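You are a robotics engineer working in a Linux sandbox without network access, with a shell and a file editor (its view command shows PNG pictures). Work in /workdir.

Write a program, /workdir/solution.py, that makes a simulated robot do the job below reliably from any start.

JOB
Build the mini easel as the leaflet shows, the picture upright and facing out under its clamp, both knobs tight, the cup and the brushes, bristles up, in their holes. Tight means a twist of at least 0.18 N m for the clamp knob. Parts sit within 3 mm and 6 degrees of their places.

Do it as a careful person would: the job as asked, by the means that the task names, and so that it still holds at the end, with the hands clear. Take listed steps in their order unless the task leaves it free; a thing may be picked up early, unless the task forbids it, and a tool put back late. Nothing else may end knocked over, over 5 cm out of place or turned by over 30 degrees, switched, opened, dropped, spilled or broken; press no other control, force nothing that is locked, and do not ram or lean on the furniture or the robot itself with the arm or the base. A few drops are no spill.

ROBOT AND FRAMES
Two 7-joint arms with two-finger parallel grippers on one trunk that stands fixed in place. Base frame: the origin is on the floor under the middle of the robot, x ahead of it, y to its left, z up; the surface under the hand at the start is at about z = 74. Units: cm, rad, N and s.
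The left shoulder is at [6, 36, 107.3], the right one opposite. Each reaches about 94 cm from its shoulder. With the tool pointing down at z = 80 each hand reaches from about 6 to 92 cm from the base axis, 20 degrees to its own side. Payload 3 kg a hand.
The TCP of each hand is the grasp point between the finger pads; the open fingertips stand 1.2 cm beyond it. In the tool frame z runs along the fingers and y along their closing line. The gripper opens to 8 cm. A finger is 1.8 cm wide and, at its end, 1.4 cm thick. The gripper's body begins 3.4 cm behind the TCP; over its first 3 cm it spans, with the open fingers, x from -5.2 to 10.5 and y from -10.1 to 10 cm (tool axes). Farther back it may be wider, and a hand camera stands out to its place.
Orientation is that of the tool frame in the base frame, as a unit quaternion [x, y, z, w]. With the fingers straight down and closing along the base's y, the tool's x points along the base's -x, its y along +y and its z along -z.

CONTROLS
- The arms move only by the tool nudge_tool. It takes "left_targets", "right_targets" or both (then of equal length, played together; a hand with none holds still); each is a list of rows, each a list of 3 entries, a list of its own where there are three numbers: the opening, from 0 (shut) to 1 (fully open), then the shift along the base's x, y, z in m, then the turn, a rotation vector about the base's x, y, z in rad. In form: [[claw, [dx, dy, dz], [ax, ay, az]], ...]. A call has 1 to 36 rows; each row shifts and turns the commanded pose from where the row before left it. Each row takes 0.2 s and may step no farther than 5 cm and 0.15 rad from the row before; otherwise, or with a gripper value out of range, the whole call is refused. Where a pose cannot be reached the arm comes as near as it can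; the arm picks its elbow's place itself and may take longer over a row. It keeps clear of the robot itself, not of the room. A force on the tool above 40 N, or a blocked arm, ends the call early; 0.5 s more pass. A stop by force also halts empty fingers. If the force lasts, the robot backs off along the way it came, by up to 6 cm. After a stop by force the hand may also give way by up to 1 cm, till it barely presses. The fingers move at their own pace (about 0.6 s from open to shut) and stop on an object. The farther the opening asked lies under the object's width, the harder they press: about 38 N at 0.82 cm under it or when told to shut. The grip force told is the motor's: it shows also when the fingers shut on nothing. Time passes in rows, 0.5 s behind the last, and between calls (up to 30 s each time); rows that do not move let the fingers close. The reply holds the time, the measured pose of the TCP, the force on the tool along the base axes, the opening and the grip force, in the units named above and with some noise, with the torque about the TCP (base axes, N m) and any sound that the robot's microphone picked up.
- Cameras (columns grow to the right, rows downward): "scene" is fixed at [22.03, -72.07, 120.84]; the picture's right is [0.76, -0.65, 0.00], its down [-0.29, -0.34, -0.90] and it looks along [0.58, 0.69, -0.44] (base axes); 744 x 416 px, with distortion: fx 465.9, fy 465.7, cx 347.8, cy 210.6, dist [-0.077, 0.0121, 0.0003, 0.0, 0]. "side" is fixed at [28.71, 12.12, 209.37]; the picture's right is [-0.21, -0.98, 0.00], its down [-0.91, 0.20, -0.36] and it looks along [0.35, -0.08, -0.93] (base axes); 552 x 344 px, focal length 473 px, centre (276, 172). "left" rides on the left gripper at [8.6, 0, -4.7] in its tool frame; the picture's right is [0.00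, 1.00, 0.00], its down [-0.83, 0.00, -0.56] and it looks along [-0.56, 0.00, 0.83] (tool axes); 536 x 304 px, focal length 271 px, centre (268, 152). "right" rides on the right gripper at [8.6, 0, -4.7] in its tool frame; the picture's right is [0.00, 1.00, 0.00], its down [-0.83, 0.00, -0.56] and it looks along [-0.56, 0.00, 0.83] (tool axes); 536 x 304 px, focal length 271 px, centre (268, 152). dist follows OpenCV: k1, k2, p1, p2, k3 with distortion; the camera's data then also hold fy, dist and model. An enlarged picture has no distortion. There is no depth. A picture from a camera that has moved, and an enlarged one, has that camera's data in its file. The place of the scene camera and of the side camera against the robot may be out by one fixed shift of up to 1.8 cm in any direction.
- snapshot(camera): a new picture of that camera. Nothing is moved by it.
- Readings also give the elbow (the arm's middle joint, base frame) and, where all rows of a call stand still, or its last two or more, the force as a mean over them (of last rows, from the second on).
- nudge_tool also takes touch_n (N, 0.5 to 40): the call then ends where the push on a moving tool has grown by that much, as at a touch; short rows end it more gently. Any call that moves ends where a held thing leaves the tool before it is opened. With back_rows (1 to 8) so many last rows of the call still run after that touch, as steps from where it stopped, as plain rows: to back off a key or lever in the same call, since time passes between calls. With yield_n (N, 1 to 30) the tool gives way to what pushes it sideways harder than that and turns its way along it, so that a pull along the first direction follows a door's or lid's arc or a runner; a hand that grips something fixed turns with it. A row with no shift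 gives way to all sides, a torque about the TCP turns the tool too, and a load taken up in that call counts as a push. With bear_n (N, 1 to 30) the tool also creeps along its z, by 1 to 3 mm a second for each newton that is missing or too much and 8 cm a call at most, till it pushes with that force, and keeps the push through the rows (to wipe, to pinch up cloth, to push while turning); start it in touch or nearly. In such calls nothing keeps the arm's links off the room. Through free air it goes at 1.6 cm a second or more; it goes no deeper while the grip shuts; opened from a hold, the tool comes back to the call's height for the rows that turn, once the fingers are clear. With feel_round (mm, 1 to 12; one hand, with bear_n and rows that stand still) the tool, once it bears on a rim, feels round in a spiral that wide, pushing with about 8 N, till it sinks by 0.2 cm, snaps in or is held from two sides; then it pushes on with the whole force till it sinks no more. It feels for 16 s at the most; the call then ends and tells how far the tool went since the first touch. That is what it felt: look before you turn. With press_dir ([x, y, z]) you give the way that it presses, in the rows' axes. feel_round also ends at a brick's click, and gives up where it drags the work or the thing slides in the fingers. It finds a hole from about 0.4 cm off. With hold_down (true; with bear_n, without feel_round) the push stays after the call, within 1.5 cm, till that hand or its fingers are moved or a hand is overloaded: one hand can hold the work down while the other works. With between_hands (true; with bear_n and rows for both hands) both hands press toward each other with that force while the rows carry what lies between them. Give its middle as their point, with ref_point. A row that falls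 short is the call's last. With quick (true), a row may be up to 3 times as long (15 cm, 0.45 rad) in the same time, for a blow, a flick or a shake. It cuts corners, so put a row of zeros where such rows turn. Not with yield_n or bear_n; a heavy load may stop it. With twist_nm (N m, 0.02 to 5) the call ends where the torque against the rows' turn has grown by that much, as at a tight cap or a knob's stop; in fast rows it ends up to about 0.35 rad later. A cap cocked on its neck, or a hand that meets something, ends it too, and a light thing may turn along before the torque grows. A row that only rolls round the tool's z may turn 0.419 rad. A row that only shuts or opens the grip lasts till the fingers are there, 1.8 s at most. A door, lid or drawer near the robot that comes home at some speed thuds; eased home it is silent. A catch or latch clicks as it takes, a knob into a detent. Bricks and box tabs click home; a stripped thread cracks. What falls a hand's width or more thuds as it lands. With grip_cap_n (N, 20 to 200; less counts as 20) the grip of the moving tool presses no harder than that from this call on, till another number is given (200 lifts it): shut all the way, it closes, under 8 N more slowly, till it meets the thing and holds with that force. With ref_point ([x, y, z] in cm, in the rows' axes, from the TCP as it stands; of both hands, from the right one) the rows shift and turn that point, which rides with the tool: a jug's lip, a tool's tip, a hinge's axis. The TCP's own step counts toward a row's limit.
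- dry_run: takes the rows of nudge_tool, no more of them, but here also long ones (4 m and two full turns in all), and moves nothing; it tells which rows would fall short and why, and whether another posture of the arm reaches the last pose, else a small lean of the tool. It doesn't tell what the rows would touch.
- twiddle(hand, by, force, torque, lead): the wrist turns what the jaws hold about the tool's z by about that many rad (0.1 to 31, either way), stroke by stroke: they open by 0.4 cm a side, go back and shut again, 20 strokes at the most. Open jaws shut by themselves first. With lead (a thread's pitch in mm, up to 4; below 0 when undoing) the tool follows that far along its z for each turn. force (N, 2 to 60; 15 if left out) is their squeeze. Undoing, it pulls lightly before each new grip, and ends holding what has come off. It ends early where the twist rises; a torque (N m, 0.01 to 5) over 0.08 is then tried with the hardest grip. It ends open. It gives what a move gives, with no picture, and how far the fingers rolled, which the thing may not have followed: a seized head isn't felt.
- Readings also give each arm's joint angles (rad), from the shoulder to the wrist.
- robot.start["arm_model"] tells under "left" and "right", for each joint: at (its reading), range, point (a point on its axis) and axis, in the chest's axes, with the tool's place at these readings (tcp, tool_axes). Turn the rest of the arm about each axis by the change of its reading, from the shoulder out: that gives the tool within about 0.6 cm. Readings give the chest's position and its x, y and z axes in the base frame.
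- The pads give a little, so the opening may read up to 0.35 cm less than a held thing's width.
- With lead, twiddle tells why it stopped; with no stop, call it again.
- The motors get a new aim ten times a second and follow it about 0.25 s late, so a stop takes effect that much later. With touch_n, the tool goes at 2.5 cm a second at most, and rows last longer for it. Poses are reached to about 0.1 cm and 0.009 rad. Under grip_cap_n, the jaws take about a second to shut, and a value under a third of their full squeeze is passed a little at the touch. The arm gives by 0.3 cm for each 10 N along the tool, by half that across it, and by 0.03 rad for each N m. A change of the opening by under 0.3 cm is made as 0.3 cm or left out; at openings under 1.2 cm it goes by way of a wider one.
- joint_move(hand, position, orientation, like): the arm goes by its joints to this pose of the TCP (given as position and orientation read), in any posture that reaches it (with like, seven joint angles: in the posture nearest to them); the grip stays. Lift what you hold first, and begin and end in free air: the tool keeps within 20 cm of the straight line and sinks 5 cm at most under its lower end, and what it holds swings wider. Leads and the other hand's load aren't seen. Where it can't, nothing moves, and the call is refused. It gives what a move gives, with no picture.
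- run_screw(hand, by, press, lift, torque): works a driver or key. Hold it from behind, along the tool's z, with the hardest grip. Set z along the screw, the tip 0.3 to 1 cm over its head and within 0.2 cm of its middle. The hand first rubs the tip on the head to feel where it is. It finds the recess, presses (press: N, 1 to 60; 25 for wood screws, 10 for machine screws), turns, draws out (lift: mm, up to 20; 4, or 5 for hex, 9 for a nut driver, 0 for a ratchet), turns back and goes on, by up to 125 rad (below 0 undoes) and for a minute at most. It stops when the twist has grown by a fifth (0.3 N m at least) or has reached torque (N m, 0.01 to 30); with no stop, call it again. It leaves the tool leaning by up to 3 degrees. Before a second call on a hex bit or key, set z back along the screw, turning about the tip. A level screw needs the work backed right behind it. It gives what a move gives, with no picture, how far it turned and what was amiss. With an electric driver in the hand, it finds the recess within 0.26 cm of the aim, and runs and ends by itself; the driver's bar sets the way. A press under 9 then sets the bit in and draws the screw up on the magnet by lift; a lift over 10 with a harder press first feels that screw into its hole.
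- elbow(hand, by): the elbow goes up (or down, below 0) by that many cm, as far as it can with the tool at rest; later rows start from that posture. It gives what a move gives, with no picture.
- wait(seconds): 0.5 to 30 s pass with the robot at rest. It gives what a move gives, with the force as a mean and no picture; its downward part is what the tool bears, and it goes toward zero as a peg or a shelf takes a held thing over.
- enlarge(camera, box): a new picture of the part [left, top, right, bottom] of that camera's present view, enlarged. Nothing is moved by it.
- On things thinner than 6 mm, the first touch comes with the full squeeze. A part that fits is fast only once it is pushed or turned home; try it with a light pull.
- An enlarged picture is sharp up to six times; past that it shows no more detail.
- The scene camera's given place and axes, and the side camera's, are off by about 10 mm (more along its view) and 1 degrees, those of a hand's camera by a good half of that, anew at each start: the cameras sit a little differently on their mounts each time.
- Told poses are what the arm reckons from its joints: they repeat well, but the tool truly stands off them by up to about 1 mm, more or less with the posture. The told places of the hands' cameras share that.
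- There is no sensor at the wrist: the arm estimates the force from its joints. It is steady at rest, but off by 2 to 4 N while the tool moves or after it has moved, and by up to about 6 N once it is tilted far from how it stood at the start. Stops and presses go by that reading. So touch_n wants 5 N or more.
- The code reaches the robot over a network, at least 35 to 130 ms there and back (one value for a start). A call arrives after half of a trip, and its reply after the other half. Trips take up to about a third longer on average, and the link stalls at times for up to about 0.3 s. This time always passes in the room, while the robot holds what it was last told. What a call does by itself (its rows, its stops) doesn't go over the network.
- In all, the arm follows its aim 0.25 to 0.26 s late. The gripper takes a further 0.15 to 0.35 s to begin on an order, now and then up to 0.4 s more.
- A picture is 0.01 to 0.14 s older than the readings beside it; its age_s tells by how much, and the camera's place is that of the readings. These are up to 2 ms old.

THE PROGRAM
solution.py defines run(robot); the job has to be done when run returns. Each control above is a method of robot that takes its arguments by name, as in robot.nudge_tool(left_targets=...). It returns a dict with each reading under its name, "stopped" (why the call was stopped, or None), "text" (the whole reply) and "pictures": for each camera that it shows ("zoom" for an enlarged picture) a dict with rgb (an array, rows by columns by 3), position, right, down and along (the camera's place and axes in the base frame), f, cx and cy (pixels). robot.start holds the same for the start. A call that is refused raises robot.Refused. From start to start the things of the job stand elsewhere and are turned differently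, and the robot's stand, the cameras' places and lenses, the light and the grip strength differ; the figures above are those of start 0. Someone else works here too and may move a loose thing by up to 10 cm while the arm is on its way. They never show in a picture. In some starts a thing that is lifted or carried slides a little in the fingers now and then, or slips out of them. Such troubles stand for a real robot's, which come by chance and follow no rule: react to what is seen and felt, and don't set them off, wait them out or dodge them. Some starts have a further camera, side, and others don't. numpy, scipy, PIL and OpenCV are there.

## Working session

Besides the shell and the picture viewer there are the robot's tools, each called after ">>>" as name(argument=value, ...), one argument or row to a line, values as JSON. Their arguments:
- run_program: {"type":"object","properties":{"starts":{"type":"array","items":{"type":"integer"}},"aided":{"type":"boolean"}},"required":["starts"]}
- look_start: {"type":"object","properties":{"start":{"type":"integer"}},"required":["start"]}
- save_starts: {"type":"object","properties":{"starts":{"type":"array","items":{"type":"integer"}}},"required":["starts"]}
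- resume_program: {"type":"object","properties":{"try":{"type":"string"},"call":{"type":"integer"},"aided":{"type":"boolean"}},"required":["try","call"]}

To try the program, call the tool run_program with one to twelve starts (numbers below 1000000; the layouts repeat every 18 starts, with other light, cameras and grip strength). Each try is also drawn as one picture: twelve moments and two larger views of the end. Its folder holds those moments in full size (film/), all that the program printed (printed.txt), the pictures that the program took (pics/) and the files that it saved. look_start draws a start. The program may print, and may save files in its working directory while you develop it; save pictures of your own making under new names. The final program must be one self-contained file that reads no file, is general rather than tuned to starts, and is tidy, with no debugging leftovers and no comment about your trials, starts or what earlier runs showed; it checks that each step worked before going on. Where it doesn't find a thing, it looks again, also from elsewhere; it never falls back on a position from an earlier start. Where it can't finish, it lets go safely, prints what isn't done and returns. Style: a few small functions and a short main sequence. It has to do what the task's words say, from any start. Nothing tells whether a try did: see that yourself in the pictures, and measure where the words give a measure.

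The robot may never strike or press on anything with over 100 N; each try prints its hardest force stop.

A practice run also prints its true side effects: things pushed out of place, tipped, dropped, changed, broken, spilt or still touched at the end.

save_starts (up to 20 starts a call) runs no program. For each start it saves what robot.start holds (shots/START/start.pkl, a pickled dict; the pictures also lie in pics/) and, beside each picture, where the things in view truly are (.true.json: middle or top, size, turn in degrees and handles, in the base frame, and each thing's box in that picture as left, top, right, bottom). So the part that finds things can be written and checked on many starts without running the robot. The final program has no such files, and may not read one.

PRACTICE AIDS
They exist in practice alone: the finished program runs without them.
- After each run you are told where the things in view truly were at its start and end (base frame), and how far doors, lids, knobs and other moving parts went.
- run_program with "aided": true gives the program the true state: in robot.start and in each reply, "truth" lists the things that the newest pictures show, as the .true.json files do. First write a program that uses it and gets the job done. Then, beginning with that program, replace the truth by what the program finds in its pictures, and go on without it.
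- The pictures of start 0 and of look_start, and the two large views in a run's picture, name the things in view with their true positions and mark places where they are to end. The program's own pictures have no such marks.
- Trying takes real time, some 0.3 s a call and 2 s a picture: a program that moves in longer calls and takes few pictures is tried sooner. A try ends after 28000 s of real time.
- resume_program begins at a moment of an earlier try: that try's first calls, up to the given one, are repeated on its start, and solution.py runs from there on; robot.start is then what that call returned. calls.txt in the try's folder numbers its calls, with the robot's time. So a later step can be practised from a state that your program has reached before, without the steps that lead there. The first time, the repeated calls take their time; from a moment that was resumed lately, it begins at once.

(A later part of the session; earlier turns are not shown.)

```bash
cd /workdir && cat src/3_*.py src/4_*.py
```

```text
# ---------------------------------------------------------------- the arms

UPPER_ARM, FOREARM, WRIST_BACK, WRIST_OUT = 32.66, 39.28, 20.7, 8.8
SHORT = "out of reach"
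Skeleton = namedtuple("Skeleton", "elbow wrist twist ease")
BERTH = 3.0                                         # room that a travelling arm likes to have


def finger_boxes(opening):
    return [(both(0.95), sorted(side * (opening / 2 + np.array(y))), z)
            for side in (1, -1) for y, z in (((0, 1.5), (-1, 1.2)), ((0, 2.6), (-3.4, -1)))]


def link_distance(points, a, b):
    """Least distance of the points from each of the lines a to b."""
    offset, line = points - a[:, None].astype("f4"), (b - a).astype("f4")[:, None]
    share = np.clip((offset * line).sum(2) / (line ** 2).sum(2), 0, 1)
    return norm(offset - share[..., None] * line, axis=2).min(1)


class Arm:
    """One arm: its readings, its commanded pose, its camera, and where it can go."""

    def __init__(self, robot, name, bench):
        self.robot, self.name, self.bench, self.side = robot, name, bench, 1 if name == "left" else -1
        start, picture = robot.start, robot.start["pictures"][name]
        model = start["arm_model"][name]
        self.shoulder = np.add(model["point"][0], start["chest position"])
        self.mid_twist = self.side * np.mean(model["range"][6])
        tool = frame(np.add(model["tcp"], start["chest position"]),
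                     Rotation.from_matrix(np.transpose(model["tool_axes"])).as_rotvec())
        self.told_mount = inv(tool) @ camera_pose(picture)
        self.mount = self.told_mount.copy()
        self.lens = picture["f"], np.array([picture["cx"], picture["cy"]]), np.array(picture["rgb"].shape[1::-1])
        self.read(start)
        self.aim, self.claw, self.hand, self.plain_joints = self.pose, 1.0, Part("hand"), self.joints
        self.hand.put(self.pose, self)

    def read(self, reply):
        self.pose = frame(reply[self.name + "_position"],
                          Rotation.from_quat(reply[self.name + "_orientation"]).as_rotvec())
        self.width, self.joints = reply[self.name + "_gripper_width"], list(reply[self.name + "_joint angles"])
        return reply

    @property
    def load(self):
        return next((part for part in self.bench.parts if part.holder is self), None)

    @property
    def partner(self):
        return self.bench.arms[self.name == "left"]

    @property
    def empty(self):
        return self.width < 0.3

    def bearing(self, point):
        return np.arctan2(*(point - self.shoulder)[1::-1])

    def skeleton(self, tools):
        """Elbow, wrist and the wrist's twist at these tool poses, and their ease: over 0 is in reach, 1 is comfortable."""
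        along = tools[:, :3, 2]
        hub = tools[:, :3, 3] - WRIST_BACK * along
        ahead = (hub - self.shoulder) * (1, 1, 0)
        out = ahead = unit(ahead - dot(ahead, along) * along)
        for _ in range(2):
            wrist = hub - WRIST_OUT * out
            span, ray = norm(wrist - self.shoulder, axis=1), unit(wrist - self.shoulder)
            up = unit((0, 0, 1) - ray[:, 2:] * ray)
            dip = np.arccos(np.clip((FOREARM ** 2 + span ** 2 - UPPER_ARM ** 2) / (2 * FOREARM * span), -1, 1))[:, None]
            elbow = wrist - FOREARM * (np.cos(dip) * ray - np.sin(dip) * up)
            forearm = np.cos(dip + 0.21) * ray - np.sin(dip + 0.21) * up
            bend = dot(forearm, ahead)
            out = unit(forearm - dot(forearm, along) * along + np.maximum(0, 0.2 - bend) * ahead)
        twist = wrap(np.arctan2(-dot(out, tools[:, :3, 1]), -dot(out, tools[:, :3, 0]))[:, 0] - self.mid_twist)
        ease = [(71 - span) / 4, (span - 17) / 12, (bend[:, 0] + 0.55) / 0.9, (2.6 - abs(twist)) / 0.5]
        return Skeleton(elbow, wrist, twist + self.mid_twist, np.min(ease, axis=0))

    def room(self, tools, parts, opening, load=None):
        """The arm's least distance from these parts, the table, the wall and the end of its reach at each tool pose."""
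        tools = np.asarray(tools)
        points = np.vstack([part.skin for part in parts] + [NOWHERE[:3, 3]]).astype("f4")
        elbow, wrist, _, ease = self.skeleton(tools)
        bulge = 7.5 * self.side * unit(np.cross(tools[:, :3, 2], tools[:, :3, 3] - wrist))
        room = [15 * ease, link_distance(points, wrist, elbow) - 7,
                link_distance(points, wrist + bulge, (wrist + bulge + elbow) / 2) - 5.5,
                link_distance(points, *(tools[:, :3, 3] - back * tools[:, :3, 2] for back in (15, 26))) - 4.7]
        near = (points > tools[:, :3, 3].min(0) - 28).all(1) & (points < tools[:, :3, 3].max(0) + 28).all(1)
        points = np.vstack([points[near], points[-1]])
        bodies = [(tools, HAND, 1), (tools, finger_boxes(opening), 15)]
        if load:
            bodies.append((tools @ load.offset, [load.shape.bounds], 1))
        for poses, boxes, low_scale in bodies:
            local = (points - poses[:, None, :3, 3].astype("f4")) @ poses[:, :3, :3].astype("f4")
            room += [box_distance(local, box) for box in boxes]
            corners = apply_each(poses, np.vstack([list(product(*box)) for box in boxes]))
            room += [(corners[..., 2].min(1) - self.bench.table) * low_scale, self.bench.wall - corners[..., 0].max(1)]
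        return np.min(room, axis=0)

    def split(self, pose):
        """A pose as place, tilt and yaw, the yaw within the range of the wrist."""
        tilt = unit(np.cross([0, 0, -1], pose[:3, 2])) * np.arccos(np.clip(-pose[2, 2], -1, 1))
        middle = self.bearing(pose[:3, 3]) + self.skeleton(pose[None]).twist[0]
        return np.r_[pose[:3, 3], tilt, middle + wrap(heading(turned(*-tilt) @ pose @ DOWN) - middle)]

    def path(self, start, goals, step, gentle=True):
        """Poses along straight legs through the goals; gentle legs begin and end slowly."""
        poses = []
        for a, b in zip(map(self.split, [start, *goals]), map(self.split, goals)):
            count = max(norm((b - a)[:3]) / step, (norm((b - a)[3:6]) + abs(b - a)[6]) / 0.13, 0.1)
            shares = np.linspace(0, 1, int(np.ceil(count * (1.5 if gentle else 1))) + 1)[1:, None]
            shares = shares ** 2 * (3 - 2 * shares) if gentle else shares
            poses += [frame(p[:3], p[3:6]) @ turned(z=p[6]) @ DOWN for p in a + shares * (b - a)]
        return poses

    def route(self, goal):
        """Way points to a goal that keep the arm and its load clear of everything."""
        start, load, dice = self.aim, self.load, np.random.default_rng(0)
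        others = self.bench.others(load) + [self.partner.hand]
        routes = [[goal]]
        for height in max(start[2, 3], goal[2, 3]) + np.array([0, 5, 10, 16, 24]):
            routes.append([shift(z=height - end[2, 3]) @ end for end in (start, goal)] + [goal])
        for _ in range(40):
            routes.append([shift(*dice.uniform((-25, -12, 0), (3, 12, 25))) @ end for end in (start, goal)] + [goal])
        ends = self.room([start, goal], others, self.width, load)
        least, escape = 0.7 * np.clip(ends.min(), 0.2, 1.5), 2 * (ends[0] < 0.2)
        best, best_squeeze = None, np.inf
        for route in routes:
            room = self.room(self.path(start, route, 2.0, gentle=False), others, self.width, load)
            squeeze = (np.maximum(0, BERTH - room) ** 2).sum()
            if room[escape:].min(initial=least) >= least and squeeze < best_squeeze - 1:
                best, best_squeeze = route, squeeze
            if best_squeeze < 1 + 6 * np.maximum(0, BERTH - room[[0, -1]]).sum() ** 2:
                break
        if best is None:
            raise Trouble(f"no clear way for the {self.name} hand")
        return best

    def rows(self, poses):
        return {self.name + "_targets": [[self.claw, ((b - a)[:3, 3] / 100).tolist(), turn_of(b @ inv(a)).tolist()]
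                                         for a, b in zip([self.aim] + poses, poses)]}

    def play(self, poses, **options):
        """Sends the tool through these poses; gives the reason if the call was stopped."""
        for first in range(0, len(poses), 36):
            batch = poses[first:first + 36]
            stopped = self.read(self.robot.nudge_tool(**self.rows(batch), **options))["stopped"]
            off = gap(self.pose, batch[-1])
            self.aim = self.pose if stopped or off[0] > 0.2 or off[1] > 0.015 else batch[-1]
            if stopped or off[0] > 1 or off[1] > 0.05:
                return stopped or SHORT
        return None

    def go(self, *goals, step=1.5, or_short=False):
        """Goes straight through the goals; tells whether it arrived, if it may fall short."""
        stopped = self.play(self.path(self.aim, goals, step))
        if stopped and not (or_short and stopped == SHORT):
            raise Trouble(f"the {self.name} hand did not arrive: {stopped}")
        return not stopped

    def unwind(self):
        """Brings wound-up joints back to a plain posture; high over the table, since the tool swings meanwhile."""
        high = shift(z=max(0, self.bench.table + 45 - self.aim[2, 3])) @ self.aim
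        self.go(*self.route(high), step=3.0, or_short=True)
        with suppress(self.robot.Refused):
            self.read(self.robot.joint_move(hand=self.name, position=high[:3, 3].tolist(), like=self.plain_joints,
                                            orientation=Rotation.from_matrix(high[:3, :3]).as_quat().tolist()))
        self.aim = self.pose

    def travel(self, goal):
        """Goes round everything to a goal, elbow high: one that has drifted aside winds up the shoulder."""
        (distance, angle), step = gap(self.aim, goal), 3.0 if self.load else 4.0
        if distance > 15 or angle > 0.3:
            self.robot.elbow(hand=self.name, by=20)
        if abs(self.joints[0]) > 2.4 and distance > 15 or not self.go(*self.route(goal), step=step, or_short=True):
            self.unwind()
            self.go(*self.route(goal), step=step)
        self.rest()

    def feel(self, goal, force=8):
        """Goes slowly toward a goal till it touches; tells whether it did."""
        return bool(self.play(self.path(self.aim, [goal], 0.25, gentle=False), touch_n=force))

    def bring(self, seat, force=8):
        """Shifts the load's origin to a seat's without turning; tells whether it touched on the way."""
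        touched = self.feel(shift(*(seat - self.load.pose)[:3, 3]) @ self.aim, force)
        self.rest()
        return touched

    def grip(self, width, **options):
        self.claw = float(np.clip(width / 8, 0, 1))
        self.play([self.aim], **options)

    def rest(self, seconds=0.5):
        self.read(self.robot.wait(seconds=seconds))

    def park(self):
        self.travel(tool_at((38, 48 * self.side, self.bench.table + 38)))

    def look(self, points=None, margin=1.0):
        """A picture of the resting hand's camera, enlarged to show these points."""
        if points is None:
            return View(self, self.robot.snapshot(camera=self.name)["pictures"][self.name])
        focal, centre, size = self.lens
        seen = apply(inv(self.pose @ self.mount), points)
        pixels = np.clip(focal * seen[:, :2] / np.maximum(seen[:, 2:], 1) + centre, 0, size)
        span = np.ptp(pixels, axis=0) + 2 * margin * focal / max(seen[:, 2].mean(), 1)
        half = size / 2 * np.clip((span / size).max(), 1 / 6, 1)
        middle = np.clip((pixels.min(0) + pixels.max(0)) / 2, half, size - half)
        box = np.r_[middle - half, middle + half].tolist()
        return View(self, self.robot.enlarge(camera=self.name, box=box)["pictures"]["zoom"])

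    def sees(self, tool, points, blockers):
        """The share of the points that the camera would see from a tool pose."""
        camera, blockers = tool @ self.mount, [(finger_shape(self.width), tool), *blockers]
        return np.mean(framed(camera, self.lens, points) & ~hidden(points, camera, blockers))

    def vantage(self, point, distance, yaw, lean):
        """The tool pose from which the camera looks straight at a point."""
        tool = tool_at((0, 0, 0), yaw, lean)
        return shift(*(point - apply(tool @ self.mount, (0, 0, distance)))) @ tool


# ---------------------------------------------------------------- finding things

# Colours as log(red / green), log(blue / green) and log(green), less those of the table top.
PALETTE = [("table", 0, 0, 0), ("table", 0, 0, -0.45), ("red", 0.95, 0.1, -1.1), ("blue", -0.1, 0.65, -0.95),
           ("wood", 0.4, -0.17, 0.2), ("wood", 0.53, -0.3, 0), ("wood", 0.57, -0.38, -0.45),
           ("dark", 0.42, -0.02, -0.35), ("dark", 0.54, -0.11, -0.6), ("dark", 0.42, -0.15, -1.25),
           ("black", 0.21, 0.15, -0.6), ("black", 0.22, 0.1, -1.2), ("white", 0.21, 0.12, 0.4), ("white", 0.2, 0.06, 0)]
# What each thing shows from above: patches as colour, middle, and half length and width (or a radius).
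PATCHES = dict(
    base=[("wood", (0, 0, 2.2), (10, 8.75))],
    rack=[("black", (0, 0, 2.4), (10, 3.5)), ("wood", (-7.5, 0, 13), (0.8,)), ("wood", (-2, 0, 13), (0.8,))],
    stand=[("black", (0, -2.2, 1.2), (6, 1.3)), ("white", (0, 0, 11.2), (7.5, 0.8))],
    leaflet=[("white", (0, 2.5, 0.3), (21, 2.5)), ("white", (0, 6, 11), (20, 2)), ("table", (0, -1.2, 0), (21, 1.2)),
             ("table", (-22.5, 0, 0), (1.2, 2)), ("table", (22.5, 0, 0), (1.2, 2))],
    ledge=[("wood", (0, 0, 1.2), (8.5, 2.6))],
    clamp=[("dark", (0, 0, 1.2), (8.5, 2.55))],
    rail=[("wood", (0, 0, 1.2), (8.5, 1.2))],
    cup=[("red", (0, 0, 2.4), (2.0,))],
    spacer=[("dark", (0, 0, 1.2), (1.5, 1.5))],
    knob=[("black", (0, 0, 1.2), (1.4,))])
COLOURS = dict({kind: patches[0][0] for kind, patches in PATCHES.items()}, post="wood", canvas="white", brush="blue")
FACES = frame(turn=pi / 2 * np.array([(0, 0, 0), (2, 0, 0), (1, 0, 0), (-1, 0, 0), (0, 1, 0), (0, -1, 0)]))
TURNS = dict(base=4, ledge=2, clamp=2, spacer=3)    # ways round that only the edges tell apart
CELL = 0.4
GRID = np.stack(np.meshgrid(np.arange(16, 120, CELL), np.arange(-72, 72, CELL), indexing="ij"), -1)


def tones(view):
    red, green, blue = np.log(cv2.GaussianBlur(view.rgb.astype("f4"), (0, 0), 0.8) + 4).transpose(2, 0, 1)
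    return np.dstack([red - green, blue - green, green])


def table_tone(views):
    """The colour of the green top in one camera's pictures."""
    seen = np.vstack([tones(view)[::4, ::4].reshape(-1, 3) for view in views])
    greenness = -seen[:, 0] - seen[:, 1]
    return np.median(seen[greenness > np.percentile(greenness, 65)], axis=0)


def mean_under(layer, stencil):
    return cv2.filter2D(layer, -1, stencil / stencil.sum())


class Survey:
    """Several views of the table, sorted by colour and laid over each other at any height."""

    def __init__(self, bench, views):
        self.bench, self.views, self.labels, self.open = bench, views, [], []
        for view in views:
            tone = tones(view) - table_tone([v for v in views if v.arm is view.arm])
            self.labels.append(np.argmin([norm((tone - entry[1:]) * (1, 1, 0.25), axis=2) for entry in PALETTE], 0))
            self.open.append(1 - covered(view, [(view.fingers, view.tool)]))
        self.green = self.layer("table", 0)[0]
        _, areas, sizes, _ = cv2.connectedComponentsWithStats((self.green > 0.5).astype("u1"))
        rim = cv2.convexHull(np.argwhere(areas == 1 + sizes[1:, 4].argmax())[:, ::-1].astype("i4"))
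        self.top = cv2.erode(cv2.fillConvexPoly(np.zeros_like(self.green), rim, 1), np.ones((7, 7)))

    def blank(self, parts):
        """From now on, leaves out the pixels that these parts cover."""
        self.open = [mask * (1 - covered(view, outlines(parts))) for view, mask in zip(self.views, self.open)]

    def vote(self, images, points):
        """Given an image for each view, their mean at the places where these points show."""
        total, count = 0, 0.3
        for view, image, mask in zip(self.views, images, self.open):
            pixels = view.pixels(apply(inv(view.camera), points)).astype("f4")
            total += cv2.remap(image * mask, pixels, None, cv2.INTER_LINEAR)
            count += cv2.remap(mask, pixels, None, cv2.INTER_LINEAR)
        return total / count

    def showing(self, colour):
        return [np.array([entry[0] == colour for entry in PALETTE], "f4")[label] for label in self.labels]

    def layer(self, colour, height):
        """For each cell at this height, the share of the views that show the colour, and anything but table."""
        points = np.dstack([GRID, np.full(GRID.shape[:2], self.bench.table + height)])
        return self.vote(self.showing(colour), points), self.vote([1 - bare for bare in self.showing("table")], points)

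    def matches(self, kind):
        """The best poses for a thing's patches to show their colour, with bare table around it. A holder may be empty by now."""
        patches = PATCHES[kind][:1 if self.bench.begun and kind != "leaflet" else None]
        layers = [self.layer(colour, middle[2]) for colour, middle, _ in patches]
        span = int(max(norm(middle[:2]) + norm(half) for _, middle, half in patches) / CELL) + 5
        offsets = np.moveaxis(np.mgrid[-span:span + 1, -span:span + 1, :1], 0, -1)[:, :, 0] * CELL
        best, best_yaw = np.zeros((2, *GRID.shape[:2]), "f4")
        for yaw in np.linspace(-pi, pi, 4 * (span // 2), endpoint=False):
            local = [(abs(apply(turned(z=-yaw), offsets) - middle)[..., :2], half) for _, middle, half in patches]
            outside = [(at - half).max(2) if len(half) == 2 else norm(at, axis=2) - half for at, half in local]
            shown = [mean_under(layer[0] * self.top, cells < 0) for layer, cells in zip(layers, outside)]
            score = np.prod(np.maximum(shown, 0), axis=0) ** (1 / len(shown))
            score -= 0.8 * (kind != "leaflet") * mean_under(layers[0][1], abs(outside[0] - 1.2) < 0.6)
            best_yaw[score > best] = yaw
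            best = np.maximum(best, score)
        peaks = np.argwhere((best > max(0.25, 0.75 * best.max())) & (best == cv2.dilate(best, np.ones((9, 9)))))
        found = [(best[i, j], frame((*GRID[i, j], self.bench.table), (0, 0, best_yaw[i, j]))) for i, j in peaks]
        return sorted(found, key=lambda entry: -entry[0])[:3]

    def refine(self, part, pose, reach, around):
        """Fits a part's edges in each of its three best views; gives the best pose and the mean match."""
        points = apply(pose, part.shape.skin[::4])
        views = sorted(self.views, key=lambda v: norm((v.camera - pose)[:3, 3]) - 60 * v.shows(points, around).mean())
        fits = [fit(part.shape, pose, [view], FLAT, reach, frame(points.mean(0)), around) for view in views[:3]]
        return max(fits, key=lambda entry: entry[1].sum())[0], np.concatenate([match for _, match in fits]).mean()

    def locate(self, part, around):
        """Puts an upright part where its colours and edges are, if there is such a place."""
        turns = np.linspace(0, 2 * pi, TURNS.get(part.kind, 1), endpoint=False)
        fits = [(*self.refine(part, pose @ turned(z=turn), 3.0 if part.kind == "leaflet" else 1.0, around), score)
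                for score, pose in self.matches(part.kind) for turn in turns]
        pose, match, score = max(fits, key=lambda entry: entry[1] + entry[2], default=(NOWHERE, 0, 0))
        part.put(pose if match > 0.4 else NOWHERE)

    def evidence(self, part):
        """Images that speak for a part where its colour shows, the more if unexplained, and against it on bare table."""
        alike = outlines(other for other in self.bench.others(part)
                         if COLOURS[other.kind] == COLOURS[part.kind] or other.kind == "leaflet")
        return [0.1 + shown * (0.9 - 0.5 * covered(view, alike)) - 2 * bare
                for view, shown, bare in zip(self.views, self.showing(COLOURS[part.kind]), self.showing("table"))]

    def support(self, images, points):
        """How much the evidence speaks for these points; little under the table."""
        return self.vote(images, points) - 3 * np.maximum(0, self.bench.table - points[..., 2])

    def cloud(self, images, part, ruled_out):
        """Points, on the table or on known things, that mark the likeliest place for a lost part."""
        bench, dice, count, radius = self.bench, self.bench.dice, 30000, np.ptp(part.shape.bounds, axis=1).max() / 2
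        skins = np.vstack([part.skin for part in bench.parts if part.offset is not NOWHERE])
        points = np.stack([np.c_[dice.choice(GRID[bench.bare > 0], count), bench.table + dice.uniform(0.3, 3, count)],
                           dice.choice(skins, count) + dice.normal(0, 1.5, (count, 3))])
        strength = (self.support(images, points) - np.maximum(0, norm(points - part.last[:3, 3], axis=2) - 40) / 50
                    - 3 * (norm(points[:, :, None] - ruled_out, axis=3).min(2) < 2 + radius))
        best = np.argsort(-strength, axis=None)[:400]
        points, weight = points.reshape(-1, 3)[best], np.exp(10 * strength.ravel()[best])
        together = norm(points[:, None] - points, axis=2) < 1 + radius
        weight *= together[np.argmax(together @ weight)]
        return dice.choice(points, (count, 6), p=weight / weight.sum()).mean(1)

    def guesses(self, part, ruled_out):
        """Different poses of a lost part, on any face, at the place where the views speak most for it."""
        dice, images = self.bench.dice, self.evidence(part)
        core = dice.permutation(part.shape.core - part.shape.middle)[:48]
        count = len(cloud := self.cloud(images, part, ruled_out))
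        poses = (frame(cloud, dice.normal(0, 0.3, (count, 3)) * dice.integers(2, size=(count, 1)))
                 @ frame(turn=dice.uniform(-pi, pi, (count, 1)) * (0, 0, 1)) @ dice.choice(FACES, count)
                 @ frame(dice.choice(core, count) * dice.random((count, 1)) ** 3))
        poses = poses[np.argsort(-self.support(images, apply_each(poses, core)).clip(0).mean(1))[:300]]
        scores = np.full(300, -9.0)
        for step in np.r_[0, np.geomspace(1.2, 0.2, 80)]:
            at, turn = dice.normal(0, step, (2, 300, 3)) * (dice.random((2, 300, 3)) < 0.35)
            others = poses @ frame(at, 0.1 * turn)
            new = self.support(images, apply_each(others, core)).mean(1)
            poses[new > scores], scores = others[new > scores], np.maximum(new, scores)
        return distinct(part, poses[np.argsort(-scores)] @ frame(-part.shape.middle))


def distinct(part, poses):
    """Those of the poses near the first that look different from all before them."""
    found, points = [], part.shape.skin[::5]
    for pose in poses:
        alike = apply_each(pose @ twins(part), points)
        near = norm(apply(pose, part.shape.middle) - apply(poses[0], part.shape.middle)) < 5
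        if near and all(norm(alike - apply(other, points), axis=2).max(1).min() > 0.9 for other in found):
            found.append(pose)
    return found[:30]


def covered(view, things):
    mask = np.zeros(view.rgb.shape[:2], "f4")
    for shape, pose in things:
        for corners in shape.corners:
            seen = apply(inv(view.camera) @ pose, corners)
            if seen[:, 2].min() > 1:
                rim = cv2.convexHull(view.pixels(seen).round().astype("i4"))
                cv2.polylines(cv2.fillConvexPoly(mask, rim, 1), [rim], True, 1, 4)
    return mask


def shifted_holder(holder):
    """The pose of a holder that was sought anew: it has not been turned round, and if it is hidden it has not moved."""
    if holder.offset is NOWHERE:
        return holder.last
    return holder.pose @ turned(z=pi * (holder.kind != "leaflet" and gap(holder.pose, holder.last)[1] > pi / 2))


def blooms(views, canvas):
    """How much strong colour the upper part of the canvas's front shows: a posy does, its stems or a back don't."""
    points = apply(canvas, list(product(np.linspace(-6, 6, 25), [-0.85], np.linspace(6, 9.5, 8))))
    shares = [0]
    for view in views:
        if view.shows(points, [(SHAPES["canvas"], canvas)]).mean() > 0.9:
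            tone = view.sample(tones(view), view.pixels(apply(inv(view.camera), points))[None])[0, :, :2]
            shares.append(np.mean(norm(tone - np.median(tone, axis=0), axis=1) > 0.3))
    return max(shares)


def hollow(views, cup):
    """How much the views speak for the cup's mouth being at this end: it is dark within a bright rim."""
    rings = apply(cup, [np.c_[polygon(24, radius), np.full(24, 4.8)] for radius in (1.3, 1.8, 1.9, 2.0)])
    reds = [view.sample(view.image, view.pixels(apply(inv(view.camera), rings)))[..., 0]
            for view in views if view.shows(rings[0], [(SHAPES["cup"], cup)]).all()]
    return sum(np.median(red[1:].max(0) / red[0]) - 1.1 for red in reds)


def right_way_round(part, pose, views):
    """Of the poses with the same outline, the one that the part's looks speak for."""
    looks = dict(canvas=blooms, cup=hollow).get(part.kind, lambda *_: 0)
    flips = frame(part.shape.middle, pi * np.eye(4, 3, -1)) @ frame(-part.shape.middle)
    return max(pose @ flips, key=lambda flipped: looks(views, flipped))


# ---------------------------------------------------------------- the bench

# The leaflet's order, with each part's seat on the base.
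SEATS = [("base", np.eye(4)), *(("post", RISER @ shift(x)) for x in POST_X[::-1]),
         *(("spacer", RISER @ shift(x, 0, 3.6)) for x in POST_X), ("ledge", RISER @ shift(0, -LEDGE_HOLES, 5.8)),
         ("canvas", RISER @ shift(0, -1.75, 7.0)), ("clamp", RISER @ shift(0, -CLAMP_HOLES, 17.5)),
         ("rail", RISER @ shift(0, 0, POST_WOOD)), *(("knob", RISER @ shift(x, 0, 21.9)) for x in POST_X),
         ("cup", CUP_HOLE @ shift(z=-1.95)), *(("brush", hole @ shift(z=-1.95)) for hole in BRUSH_HOLES)]
LOOKOUTS = (36, 40, -0.4), (56, 44, -0.2), (74, 36, -0.15), (69, 9, -0.15), (52, 4, -0.3), (36, 12, -0.4)


class Bench:
    """The table, the things on it and the two arms."""

    def __init__(self, robot):
        self.table, self.wall, self.bare = 74.0, 92.0, None
        self.dice = np.random.default_rng(0)
        self.job = [Part(kind, seat=seat) for kind, seat in SEATS]
        self.fixtures = rack, stand, _ = [Part(kind) for kind in ("rack", "stand", "leaflet")]
        self.parts, self.base = self.job + self.fixtures, self.job[0]
        for part, x in zip(self.all("post") + self.all("brush"), (-7.5, -2, 3, 7.5)):
            part.put(rack.pose @ shift(x, 0, 0.4), rack)
        self.all("canvas")[0].put(stand.pose @ shift(z=0.6), stand)
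        self.arms = [Arm(robot, name, self) for name in ("left", "right")]
        self.busy, self.begun = self.arms[0], False

    @property
    def missing(self):
        return [part for kind in COLOURS for part in self.all(kind) if part.offset is NOWHERE and kind != "leaflet"]

    def all(self, kind):
        return [part for part in self.parts if part.kind == kind]

    def others(self, *parts):
        return [part for part in self.parts if part not in parts]

    def use(self, arm):
        """Only one arm is over the table at a time, unless the other holds something out to it."""
        if self.busy is not arm and not self.busy.load:
            self.busy.park()
        self.busy = arm

    def look_around(self, stray=0.0):
        views = []
        for arm in (self.busy, self.busy.partner):
            self.use(arm)
            for x, y, lean in LOOKOUTS + stray * self.dice.uniform(-1, 1, (len(LOOKOUTS), 3)) * (4, 6, 0.1):
                with suppress(Trouble):
                    arm.travel(tool_at((x, y * arm.side, self.table + 38), 0, lean))
                    views.append(arm.look())
        return views

    def find_all(self, views):
        """Checks that each loose thing is where it was, and seeks those that are not and cannot have fallen.

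        A base that has moved may lie askew on something: its place is only noted for a closer look.
        """
        survey = Survey(self, views)
        loose = [part for kind in COLOURS for part in self.all(kind) if part.holder is None]
        for part in loose:
            pose, match = survey.refine(part, part.pose, 1.0, outlines(self.others(part)))
            part.put(pose if match > 0.6 else NOWHERE)
        for part in loose:
            if part.offset is NOWHERE and not (self.begun and part in self.job[1:]):
                survey.blank(self.parts)
                survey.locate(part, outlines(self.others(part)))
                if self.begun:
                    part.put(NOWHERE if part is self.base else shifted_holder(part))
        if not self.begun:
            survey.blank(self.parts)
            clutter = cv2.morphologyEx(1.0 * (survey.layer("table", 0)[1] > 0.6), cv2.MORPH_OPEN, np.ones((3, 3)))
            self.bare = cv2.distanceTransform((survey.top > clutter).astype("u1"), cv2.DIST_L2, 5) * CELL
            self.wall = GRID[survey.top > 0, 0].max()
```

```bash
cd /workdir && cat src/5_*.py
```

```text
# ---------------------------------------------------------------- planning

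Hold = namedtuple("Hold", "point symmetry leans entry caught release")
# point: the TCP's place in the part; symmetry: how many ways round it fits; leans: of the tool, to seat it;
# entry, caught and release: the heights over its seat where it goes in, is surely guided and is let go.
HOLDS = dict(
    base=Hold(BLOCK @ shift(z=-1.5), 1, (0,), 0, 0, 0),
    post=Hold(shift(z=19.55), 4, (0, 0.25), 3.6, 2.8, 0),
    spacer=Hold(shift(z=1.45), 4, (0,), 19.1, 16.0, 14.7),
    ledge=Hold(shift(z=1.35), 1, (0,), 16.9, 13.6, 12.0),
    canvas=Hold(shift(z=8.2), 1, (0,), 0.8, 0.4, 0),
    clamp=Hold(shift(z=1.45), 1, (0,), 4.8, 1.6, 0),
    rail=Hold(shift(z=1.35), 2, (0,), 2.0, 1.1, 0),
    knob=Hold(shift(z=1.5), 10, (0,), 0.8, 1.1, 0.7),
    cup=Hold(shift(z=4.0), 12, (0, 0.3), 1.95, 1.2, 0),
    brush=Hold(shift(z=10.5), 12, (0, 0.3), 1.95, 1.2, 0))
LIFT = 6.0                                          # frees any part and clears the low ones
SITES = list(product(range(46, 63, 4), (-14, -8, -4, 0, 4, 8, 14)))
HANDY = 45, 0                                       # the place that both hands reach best
SLACK = 1.1                                         # by how much the jaws open wider than the part
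Plan = namedtuple("Plan", "merit arm grasp width start goal")


def usable(kind, candidates):
    """Numbers those of the tool poses and costs at which the part fits the hand, and adds its width between the pads."""
    shape, found = SHAPES[kind], []
    jaws = np.array(list(product((-0.9, 0, 0.9), np.arange(-4, 4, 0.05), (-2, -1, 0, 0.5, 1.1))))
    for grasp, cost in candidates:
        across = jaws[shape.holds(apply(grasp, jaws)), 1]
        low, high = across.min(initial=0), across.max(initial=0)
        room = min(box_distance(apply(inv(grasp), shape.skin), box) for box in HAND)
        if abs(low + high) < 0.5 and 0.7 < high - low < 5.6 and room > 0.15:
            found.append((grasp, cost, high - low + 0.05))
    return dict(enumerate(found))


@cache
def grasps(kind, aside=False):
    """Tool poses in an upright part's frame. There are more for only moving it on the table."""
    hold = HOLDS[kind]
    points = [hold.point] + [shift(0, -6, TRAY - 0.55)] * (kind == "base")
    leans = (0, 0.3, -0.3, 0.55, -0.55, 0.8) if aside else hold.leans
    slides = (0, -4, 4) if aside and kind in ("base", "ledge", "clamp", "rail") else (0,)
    if kind == "canvas":
        slides = both(1.2)                          # off its middle, the hand fits between the posts
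    return usable(kind, ((point @ tool_at((slide, 0, 0.3 * (lean not in hold.leans)), flip, lean),
                          0.5 * abs(lean) + 0.06 * abs(slide) + 0.3 * (point is not hold.point))
                         for point, flip, lean, slide in product(points, (0, pi)[:1 + hold.symmetry % 2], leans, slides)))


@cache
def grasps_all_round(kind):
    """The like for a part that has fallen over: by its sides or by its top and bottom, and from any direction.

    A long part is also taken off its middle, and a small one askew, since the jaws turn it straight.
    """
    shape, found = SHAPES[kind], []
    half = np.ptp(shape.bounds, axis=1) / 2
    sides = [(0, 0), (pi / 2, 0), (pi / 2, pi), (0, pi)][:3 + HOLDS[kind].symmetry % 2]
    variants = [(share, 0) if half.max() > 5 else (0, share) for share in (0, 0.45, -0.45, 0.8, -0.8)]
    for (roll, flip), lean, (share, skew), short in product(sides, np.arange(40) * pi / 20, variants, (0.8, 1.3)):
        slide = share * half * (half == half.max())
        tool = frame(shape.middle + slide, (roll, 0, 0)) @ tool_at((0, 0, 0), flip, lean)
        depth = ((half + np.sign(tool[:3, 2]) * slide) / (abs(tool[:3, 2]) + 1e-9)).min()
        found.append((tool @ frame((0, 0, -max(short, depth - 1.8)), (0, 0, skew)),
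                      0.04 * norm(slide) + 0.2 * (short - 0.8 + roll) + 0.5 * abs(skew) ** 0.3))
    return usable(kind, found)


def grasps_aside(part):
    return grasps_all_round(part.kind) if part.fallen else grasps(part.kind, True)


def twins(part):
    """The turns that leave a part looking the same."""
    turns = frame(turn=np.outer(np.linspace(0, 2 * pi, HOLDS[part.kind].symmetry, endpoint=False), (0, 0, 1)))
    return np.concatenate([turns, turns @ frame(2 * part.shape.middle, (pi, 0, 0))]) if part.kind in ("spacer", "rail") else turns


def grips(bench, part, pose, around, choice):
    """For each arm and grasp that can serve a pose: how well, and at which of the poses that look alike."""
    found, poses = {}, pose @ twins(part)
    for arm, (number, (grasp, cost, width)) in product(bench.arms, choice.items()):
        tools = poses @ grasp
        handy = (tools[:, 2, 2] < -0.55) & (abs(tools[:, 2, 1]) < 0.45)
        if not handy.any():
            continue
        tools = tools[handy]
        stages = np.concatenate([tools, tools @ shift(z=-4), tools @ shift(z=-9), shift(z=7) @ tools])
        _, _, twist, ease = arm.skeleton(stages)
        merit = np.minimum(ease, 1).reshape(4, -1).min(0)
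        if merit.max() > 0.1:
            room = arm.room(stages, around, width + SLACK).reshape(4, -1).min(0)
            merit = np.minimum(merit, np.interp(room, (0.2, 0.7, 2.5), (0, 0.6, 1))) - 0.2 * (1 + tools[:, 2, 2])
            best = np.argmax(merit - 0.04 * abs(twist[:len(tools)]) - abs(tools[:, 2, 1]) * part.fallen)
            if merit[best] > 0.1:
                found[arm, number] = Plan(merit[best] * (1 - cost), arm, grasp, width, *[poses[handy][best]] * 2)
    return found


def best_plan(starts, goals):
    """The best way to carry a part in one grip, or None."""
    pairs = [(starts[key], goals[key]) for key in starts if key in goals]
    plans = [a._replace(merit=2 / (1 / a.merit + 1 / b.merit), goal=b.goal) for a, b in pairs]
    return max(plans, key=lambda plan: plan.merit, default=None)


class Seating:
    """The ways to seat a part on a base at some site, among the things that are there at its turn."""

    def __init__(self, bench, part, site):
        turn, hold = bench.job.index(part), HOLDS[part.kind]
        self.bench, self.part, self.easel = bench, part, [Part(p.kind, site @ p.seat) for p in bench.job[:turn]]
        self.around = self.easel + bench.job[turn + 1:] + bench.fixtures
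        self.choice = grasps(part.kind, part is bench.base)
        self.goals = grips(bench, part, site @ part.seat @ shift(z=hold.release), self.around, self.choice)
        self.merit = max((goal.merit for goal in self.goals.values()), default=-20)

    def plan(self, pose):
        if self.easel and self.easel[0].distance(apply(pose, self.part.shape.skin)) < 1.5:
            return None
        return best_plan(grips(self.bench, self.part, pose, self.around, self.choice), self.goals)


def bare_under(bench, points):
    """The least distance of these points from the table's edge and from unknown things."""
    cells = np.clip(((points[:, :2] - GRID[0, 0]) / CELL).astype(int), 0, np.subtract(bench.bare.shape, 1))
    return bench.bare[cells[:, 0], cells[:, 1]].min()


def choose_site(bench):
    """A pose for the base, facing the robot, that both hands reach well and that needs few parts moved."""
    loose = [part for part in bench.job[1:] if part.holder is None]
    movable = [part for part in loose if grips(bench, part, part.pose, bench.others(*loose), grasps_aside(part))] + [bench.base]

    def cost(site):
        skin = apply(site, bench.base.shape.skin)
        if bare_under(bench, skin) < 1 or min(thing.distance(skin) for thing in bench.fixtures) < 4:
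            return np.inf
        total = 0.02 * gap(site, bench.base.pose)[0]
        for part in bench.job:
            seating = Seating(bench, part, site)
            plan = seating.plan(part.pose)
            total += 0.7 / plan.merit if plan else 3 - seating.merit if part in movable else 20
        return total

    return min((frame((x, y, bench.table), (0, 0, -pi / 2)) for x, y in SITES), key=cost)


def leeway(bench, part, pose, around):
    """How far a part at some pose would be from the table's edge and from all other things."""
    skin = apply(pose, part.shape.skin[::2])
    return min(bare_under(bench, skin) + 0.5, *(thing.distance(skin) for thing in around))


def free_spots(bench, part, around):
    """Upright poses for a part on the bare table, the near and roomy ones first."""
    spots, near = [], HANDY if part.fallen else part.pose[:2, 3]
    for x, y, yaw in product(range(30, 80, 4), range(-52, 53, 4), np.arange(0, 2 * pi / HOLDS[part.kind].symmetry, pi / 4)):
        spot = frame((x, y, bench.table), (0, 0, yaw))
        if (clear := leeway(bench, part, spot, around)) > 2.5:
            spots.append((0.1 * norm(spot[:2, 3] - near) - min(clear, 10) + bench.dice.random(), spot))
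    return [spot for _, spot in sorted(spots, key=lambda entry: entry[0])[:300]]


def rests(bench, part, spots, around):
    """Low poses for a fallen part at some of these spots, the most upright first: askew, it drops onto the nearer face."""
    spots, poses = [spot @ turned(z=bench.dice.uniform(-pi, pi)) for spot in islice(spots, 16)], []
    for angle in (0, 0.4, pi / 2, pi / 2 + 0.4, pi):
        skin = apply(turned(y=angle), part.shape.skin)
        if np.ptp(skin[:, 2]) < 6.2:
            poses += [spot @ frame(-np.r_[skin.mean(0)[:2], skin[:, 2].min()], (0, angle, 0)) for spot in spots]
    return [pose for pose in poses if leeway(bench, part, pose, around) > 2]


def side_trip(bench, part, site):
    """A plan to set a part down at a free spot from where it can go straight to its seat, or None."""
    starts = grips(bench, part, part.pose, bench.others(part), grasps_aside(part))
    seating, choice = Seating(bench, part, site), {number: grasps_aside(part)[number] for _, number in starts}
    around = bench.others(part) + seating.easel
    spots = (spot for spot in (free_spots(bench, part, around) if starts else ())
             if (onward := seating.plan(spot)) and onward.merit > 0.9 * seating.merit)
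    for spot in rests(bench, part, spots, around) if part.fallen else spots:
        plan = best_plan(starts, grips(bench, part, spot, around, choice))
        if plan and plan.merit > (0.4 if part.fallen else 0.7) * best_plan(starts, starts).merit:
            return plan
    return None


def sharing(part, held, grasp, width, arm):
    """How well an arm's hand can see and grip a part that the other hand holds: over 0 will do, 1 is comfortable."""
    skin = apply(inv(grasp) @ held, SHAPES["hand"].skin)
    room = min(box_distance(skin, box) for box in HAND + finger_boxes(width + SLACK))
    seen = room > 0.7 and arm.sees(grasp @ shift(z=-9), part.shape.skin[::3], [(SHAPES["hand"], held)])
    return min((room - 0.7) / 1.5, seen / 0.8)


def hand_over(bench, part):
    """Plans for one hand to pick up a fallen part and hold it out, and for the other to take it from there; or None."""
    count, dice, around, options = 4000, bench.dice, bench.others(part), []
    meetings = (frame(dice.uniform((36, -14, bench.table + 22), (58, 14, bench.table + 40), (count, 3)),
                      Rotation.random(count, dice).as_rotvec()) @ frame(-part.shape.middle))

    def ease(arm, grasp):
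        tools = meetings @ grasp
        _, wrist, _, reach = arm.skeleton(tools)
        return np.min([reach, (arm.side * wrist[:, 1] - 6) / 10, (0.3 - tools[:, 2, 2]) / 0.8], axis=0)

    takers = [(goal, twin, np.minimum(*(ease(goal.arm, twin @ goal.grasp @ shift(z=-back)) for back in (0, 9))))
              for goal in Seating(bench, part, bench.base.pose).goals.values() for twin in twins(part)]
    for start in grips(bench, part, part.pose, around, grasps_aside(part)).values():
        held = inv(part.pose) @ start.start @ start.grasp
        giving = ease(start.arm, held)
        for goal, twin, taking in takers:
            if goal.arm is not start.arm and (fit_in := sharing(part, held, twin @ goal.grasp, goal.width, goal.arm)) > 0:
                for best in np.argsort(-(merits := np.minimum(giving, taking)))[:5]:
                    options.append((min(merits[best], 1) * fit_in * start.merit * goal.merit, meetings[best], held, start, goal, twin))
    for merit, meeting, held, start, goal, twin in sorted(options, key=lambda option: -option[0]):
        taker = meeting @ twin @ goal.grasp
        rooms = *start.arm.room([meeting @ held], around, 3), *goal.arm.room([taker, taker @ shift(z=-9)], around, 3)
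        if merit > 0.03 and min(rooms) > BERTH:
            return start._replace(goal=meeting @ held @ inv(start.grasp)), goal._replace(start=meeting @ twin)
    return None


def blocker(bench, part):
    """The loose neighbour that keeps the hand from a part, if there is one."""
    loose = [other for other in bench.job[1:] if other.holder is None and other is not part]
    ways = grips(bench, part, part.pose, bench.others(part, *loose), grasps(part.kind))
    plan = best_plan(ways, ways)
    rooms = {other: plan.arm.room([plan.start @ plan.grasp], [other], plan.width + SLACK)[0] for other in loose if plan}
    return min((other for other in rooms if rooms[other] < 0.5), key=rooms.get, default=None)


def next_move(bench, part, site):
    """What to set aside, and how, so that a part can go to its seat: a neighbour in the way, or the part itself."""
    for mover in (blocker(bench, part), part):
        if mover and mover.holder is None and (plan := side_trip(bench, mover, site)):
            return mover, plan
    return None


def buried(part, pose, around):
    """The share of a part at some pose that would lie inside these things."""
    core = apply(pose, part.shape.core)
    return np.mean(np.any([thing.shape.holds(apply(inv(thing.pose), core)) for thing in around], axis=0))


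def pushes(bench, part):
    """Steps along which a part could slide freely, those that end on open table near the robot first."""
    around, away, found = bench.others(part), part.middle[:2] - HANDY, []
    for step in np.vstack([polygon(16, length, heading(bench.base.pose)) for length in (4, 8, 13)]):
        poses = [shift(*share * step) @ part.pose for share in np.linspace(0, 1, 7)]
        safe = bare_under(bench, part.skin + (*step, 0)) > 4 and norm(away + step) < max(norm(away) + 1, 35)
        if safe and np.ptp([buried(part, pose, around) for pose in poses]) < 0.02:
            gain = min(leeway(bench, part, poses[-1], around), 5) - 0.1 * norm(away + step)
            found.append((gain + bench.dice.random(), np.r_[step, 0]))
    return [step for _, step in sorted(found, key=lambda entry: -entry[0])]


def stroke(bench, part):
    """An arm, and the tool poses between which its shut fingertips push or draw a part to a better place; or None."""
    dice, count = bench.dice, 250
    for step in pushes(bench, part):
        way = unit(step)
        before, behind = (part.shape.holds(apply(inv(part.pose), part.skin + side * way - (0, 0, 0.2))) for side in both(0.5))
        facing = 1e-6 + (behind & ~before)
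        spots = dice.choice(part.skin, count, p=facing / facing.sum())
        starts = np.maximum(spots - 2.3 * way + (0, 0, 0.5), (0, -np.inf, bench.table + 1.6))
        tools = np.array([tool_at(start, dice.uniform(-pi, pi), dice.uniform(-0.4, 0.8)) for start in starts])
        stages = [(tools @ shift(z=-back), bench.parts) for back in (0, 6)]
        stages += [(frame(share * step + way) @ tools, bench.others(part)) for share in (0.3, 0.6, 1)]
        rooms = np.array([np.min([arm.room(poses, around, 0) for poses, around in stages], axis=0) for arm in bench.arms])
        merits = np.minimum(rooms, 1) - 0.05 * abs(np.cross(spots - part.middle, way)[:, 2]) - 9 * (rooms < 0.3)
        side, best = np.unravel_index(merits.argmax(), merits.shape)
        if merits.max() > -1:
            return bench.arms[side], tools[best], frame(step + way) @ tools[best]
    return None
```

```bash
cd /workdir && cat src/6_*.py
```

```text
# ---------------------------------------------------------------- measuring

WOBBLE = (0.02, 0.02, 0.03, 0.02, 0.02, 0.02)       # freedom of a post in its socket
RATTLE = (0.3, 0.3, 0.03, 0.015, 0.015, 0.05)       # and of a part in the rack or the stand
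CREEP = (0.2, 0.2, 0.15, 0, 0, 0.012)               # and of the base between two looks
LOOSE = (0.4, 0.4, 0.4, 0.05, 0.05, 0.05)           # and of a part that has fallen or is held out
GIVE = (0.2, 0.1, 0.15, 0.004, 0.015, 0.006)        # and of one between the pads
SWAY = (0.2, 0.2, 0.04, 0.005, 0.004, 0.03)         # and of the rail on the loose posts
ASPECTS = ((21, 0, 0), (36, 0, -0.45), (36, 1.5, 0), (22, 1.5, -0.45), (30, 2.0, 0), (30, -0.7, -0.2), (22, 0.7, 0),
           (34, 0, 0), (30, 1.5, -0.45), (32, 0.7, -0.2), (32, -0.7, 0.25), (32, 0.9, 0.3), (32, 0, 0.3))


def measure(arm, part, views, play=FLAT, reach=0.6, pivot=None, need=0.5, rivals=()):
    """Fits a part to the views, from where it is thought to be and from the rival poses; more widely if need be."""
    around, fits = outlines(arm.bench.others(part) + [arm.partner.hand]), []
    for scope in (1, 2.5):
        fits += [fit(part.shape, pose, views, np.multiply(play, scope), reach * scope, pivot, around)
                 for pose in (part.pose, *rivals)]
        pose, match = max(fits, key=lambda entry: (entry[1] - 0.3).sum() + 2 * (entry is fits[0]))
        if match.mean() > 0.7:
            break
    if match.sum() < need * (len(match) + 10):
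        raise Trouble(f"the {part.kind} is not where it was expected")
    part.put(pose, part.holder)


def vantages(arm, point, aspects):
    """For these distances, yaws and leans, the tool poses that look at a point and have room."""
    tools = np.array([arm.vantage(point, *aspect) for aspect in aspects])
    return tools[(arm.room(tools, arm.bench.parts, arm.width) > 2) & (arm.skeleton(tools).ease > 0.3)]


def tour(arm, point):
    return vantages(arm, point, [(far, arm.bearing(point) / 2 - arm.side * yaw, lean) for far, yaw, lean in ASPECTS])[:6]


def views_around(arm, points):
    arm.bench.use(arm)
    views = []
    for tool in tour(arm, points.mean(0)):
        with suppress(Trouble):
            arm.travel(tool)
            views.append(arm.look(points, 2.5))
    return views


def calibrate(arm, parts):
    """Finds how the camera sits on its hand by looking from several sides at the handiest of these parts."""
    part = max(parts, key=lambda part: len(tour(arm, part.middle)) + 1.5 * arm.bench.dice.random())
    views = views_around(arm, part.skin)
    pose, mount, around = part.pose, arm.mount, outlines(arm.bench.others(part))
    for reach in (3.5, 1.2, 0.4):
        pose, match = fit(part.shape, pose, views, (1, 1, 0.1, 0, 0, 0.1), reach, None, around, calibrate=True)
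    if match.mean() < 0.6 or len(views) < 2:
        arm.mount = mount
        raise Trouble(f"the views of the {part.kind} do not agree")
    part.put(shift(z=arm.bench.table - pose[2, 3]) @ pose)


def plainest(bench, part, pose):
    """Of the poses that look like this one, the one that is most nearly upright and level."""
    pose = min(pose @ twins(part), key=tilt)
    level = frame((*pose[:2, 3], bench.table), (0, 0, heading(pose)))
    if tilt(pose) < 0.3 and abs(apply(pose, part.shape.skin) - apply(level, part.shape.skin))[:, 2].max() < 0.3:
        return level
    if HOLDS[part.kind].symmetry > 4 and 0.3 < tilt(pose) < pi - 0.3:
        return pose @ turned(z=np.arctan2(pose[2, 1], pose[2, 0]))
    return pose


def look_alikes(part, pose):
    """Poses that fill nearly the same room: turned over or end for end, and slid lengthwise."""
    size, middle = np.ptp(part.shape.bounds, axis=1), part.shape.middle
    slides = np.outer((0, -1, 1, -2, 2), size == size.max()) if size.max() > 10 else [(0, 0, 0)]
    turns = [face @ turned(z=turn) for face in FACES for turn in (0, pi) if norm(abs(face[:3, :3]) @ size - size) < 2.5]
    return distinct(part, [pose @ frame(middle + slide) @ turn @ frame(-middle) for slide in slides for turn in turns])


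def identify(bench, part, guesses, views):
    """Puts a lost part at the pose near these guesses whose edges show best, if they show well enough.

    It cannot lie inside other things, though upright it may stand in or around those of another kind.
    """
    around, fits = outlines(bench.others(part)), []
    for _ in range(3):
        for guess in guesses:
            pose, match = fit(part.shape, guess, views, np.multiply(LOOSE, 3), 1.0, guess @ frame(part.shape.middle), around)
            solid = [other for other in bench.others(part) if other.kind == part.kind or tilt(pose) > 0.3]
            fits.append((pose, match * (1 - 2 * buried(part, pose, solid))))
        pose, match = max(fits, key=lambda entry: (entry[1] - 0.3).sum())
        guesses = look_alikes(part, pose)
    if match.sum() > 0.52 * (len(match) + 0.1 * len(part.shape.edge) * len(views)):
        part.put(plainest(bench, part, right_way_round(part, pose, views)))


def inspect(bench, part, guesses):
    """Looks from close by at the place where a lost part may be."""
    middle = apply(guesses[0], part.shape.middle)
    arm = max(bench.arms, key=lambda arm: len(tour(arm, middle)) + bench.dice.random())
    identify(bench, part, guesses, views_around(arm, apply(guesses[0], part.shape.skin)))


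def hunt(bench, part, views):
    """Seeks a lost part where it was, came from or belongs if its colour shows there, then in other likely places."""
    survey, ruled_out = Survey(bench, views), [NOWHERE[:3, 3]]
    for pose in (part.last, part.home[0], bench.base.pose @ part.seat):
        if part.offset is NOWHERE and survey.support(survey.evidence(part), apply(pose, part.shape.core)[None]).mean() > 0.25:
            inspect(bench, part, [pose])
    while part.offset is NOWHERE and len(ruled_out) < 4:
        guesses = survey.guesses(part, ruled_out)
        inspect(bench, part, guesses)
        ruled_out.append(apply(guesses[0], part.shape.middle))


def standing_posts(bench):
    return sorted((post for post in bench.all("post") if post.holder is bench.base), key=lambda post: post.offset[0, 3])


def on_posts(part):
    return part.kind not in ("base", "post", "cup", "brush")


def bearers(bench, part):
    """What a part goes on, the base or one or two posts, each with the points of it that matter."""
    if not on_posts(part):
        return {bench.base: apply(bench.base.pose, bench.base.shape.edge[::12])}
    heights = (21.9, 22.2, POST_TIP) if part.kind == "knob" else (15, 17, 19, 21, 22, POST_TIP)
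    return {post: apply(post.pose, [(0, 0, z) for z in heights])
            for post in standing_posts(bench) if abs(post.offset - part.seat)[0, 3] < 9}


def follow_rail(arm, reach):
    """Measures the rail and leans each post so that it goes through its hole."""
    rail = arm.bench.all("rail")[0]
    measure(arm, rail, [arm.look(rail.skin)], SWAY, reach)
    for post in standing_posts(arm.bench):
        x, y, z = min(apply(inv(post.pose) @ rail.pose, [(x, 0, 0) for x in POST_X]), key=norm)
        post.put(post.pose @ turned(-y / z, x / z) @ shift(z=z - POST_WOOD), post.holder)


def sight(arm, part, reach):
    """Measures what a part goes on: the base, and how the posts lean in their sockets."""
    base = arm.bench.base
    with suppress(Trouble if on_posts(part) else ()):
        measure(arm, base, [arm.look(base.skin)], CREEP, reach, need=0.4)
    if part.kind == "knob":
        follow_rail(arm, reach)
        reach = 0.1
    for post, points in bearers(arm.bench, part).items():
        if post is not base:
            measure(arm, post, [arm.look(points)], WOBBLE, reach, post.pose @ shift(z=1.0), 0.25)


def seat_of(bench, part):
    """Where a part goes, on the base or along the posts as they stand."""
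    if not on_posts(part):
        return bench.base.pose @ part.seat
    x, y, z = (inv(RISER) @ part.seat)[:3, 3]
    left, right = (apply(post.pose, [(0, 0, 0), (0, 0, POST_WOOD)]) for post in standing_posts(bench))
    foot, top = left + (right - left) * (x - POST_X[0]) / np.ptp(POST_X)
    up = unit(top - foot)
    back = unit(np.cross(up, right[1] - left[1]))
    return np.vstack([np.c_[np.cross(back, up), back, up, foot], (0, 0, 0, 1)]) @ shift(0, y, z)


def nearby(arm, tool, merit):
    """Of the poses with room around and above a tool pose, the one with the most merit."""
    tools = np.array([shift(*step) @ tool for step in product(range(-12, 13, 4), range(-12, 13, 4), (0, 4, 8, 12))])
    roomy = arm.room(tools, arm.bench.others(arm.load), arm.width, arm.load) > 1.2
    return max([tool, *tools[roomy]], key=lambda near: merit(near) - 0.02 * gap(near, tool)[0])


def bearers_seen(arm, tool):
    """The least share that the camera would see, past the load, of any thing that the load goes on."""
    part = arm.load
    return min(arm.sees(tool, points, [(part.shape, tool @ part.offset)]) for points in bearers(arm.bench, part).values())


def clutter_behind(arm, tool):
    """The share of the load that the camera would see against other things than the bare table."""
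    camera, bench = tool @ arm.mount, arm.bench
    rays = apply(tool @ arm.load.offset, arm.load.shape.skin[::3]) - camera[:3, 3]
    ground = camera[:3, 3] + rays * (bench.table - camera[2, 3]) / np.minimum(rays[:, 2:], -0.1)
    return hidden(ground, camera, outlines(bench.others(arm.load)), 0.8).mean()


def slid(part):
    """The poses to which a held part may have slid between the pads."""
    closing = part.holder.pose[:3, 1]
    down = unit(closing * closing[2] - (0, 0, 1))
    return [frame(drop * down) @ part.pose for drop in np.arange(0.6, 3.7, 0.6)]


def grasp_of(arm):
    """Measures how the load sits between the pads, where it may have slid; gives the tool's pose in its frame."""
    part = arm.load
    arm.travel(nearby(arm, arm.aim, lambda tool: -2 * clutter_behind(arm, tool)))
    views = [arm.look(points, 0.8) for points in (part.skin, part.skin[part.shape.skin[:, 2] < 2])]
    measure(arm, part, views, GIVE, 0.4, arm.pose, 0.3, slid(part))
    return inv(part.offset)


def sits_as_measured(arm):
    """Whether the load has stayed in place between the pads, as far as a look against any background tells."""
    part, measured = arm.load, arm.load.offset
    with suppress(Trouble):
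        measure(arm, part, [arm.look(part.skin, 0.8)], GIVE, 0.4, arm.pose, 0.3, slid(part))
        seen, part.offset = part.offset, measured
        return gap(seen, measured)[0] < 0.4
    return False


def seated(arm, part):
    """Looks at a part from the front, and if need be from other sides; tells whether it is down in its seat."""
    bench, placed = arm.bench, part.pose
    middle, front = part.skin.mean(0), heading(bench.base.pose) + pi / 2
    for tool in vantages(arm, middle, [(30, front + yaw, lean) for lean in (0.35, 0) for yaw in (0, 0.6, -0.6)])[:3]:
        arm.travel(tool)
        with suppress(Trouble):
            measure(arm, part, [arm.look(part.skin)], (0.2, 0.1, 0.3, 0.02, 0.03, 0.02), 0.5)
            if abs(inv(placed) @ part.pose)[2, 3] < 0.35:
                return True
        part.put(placed, part.holder)
    return False
```

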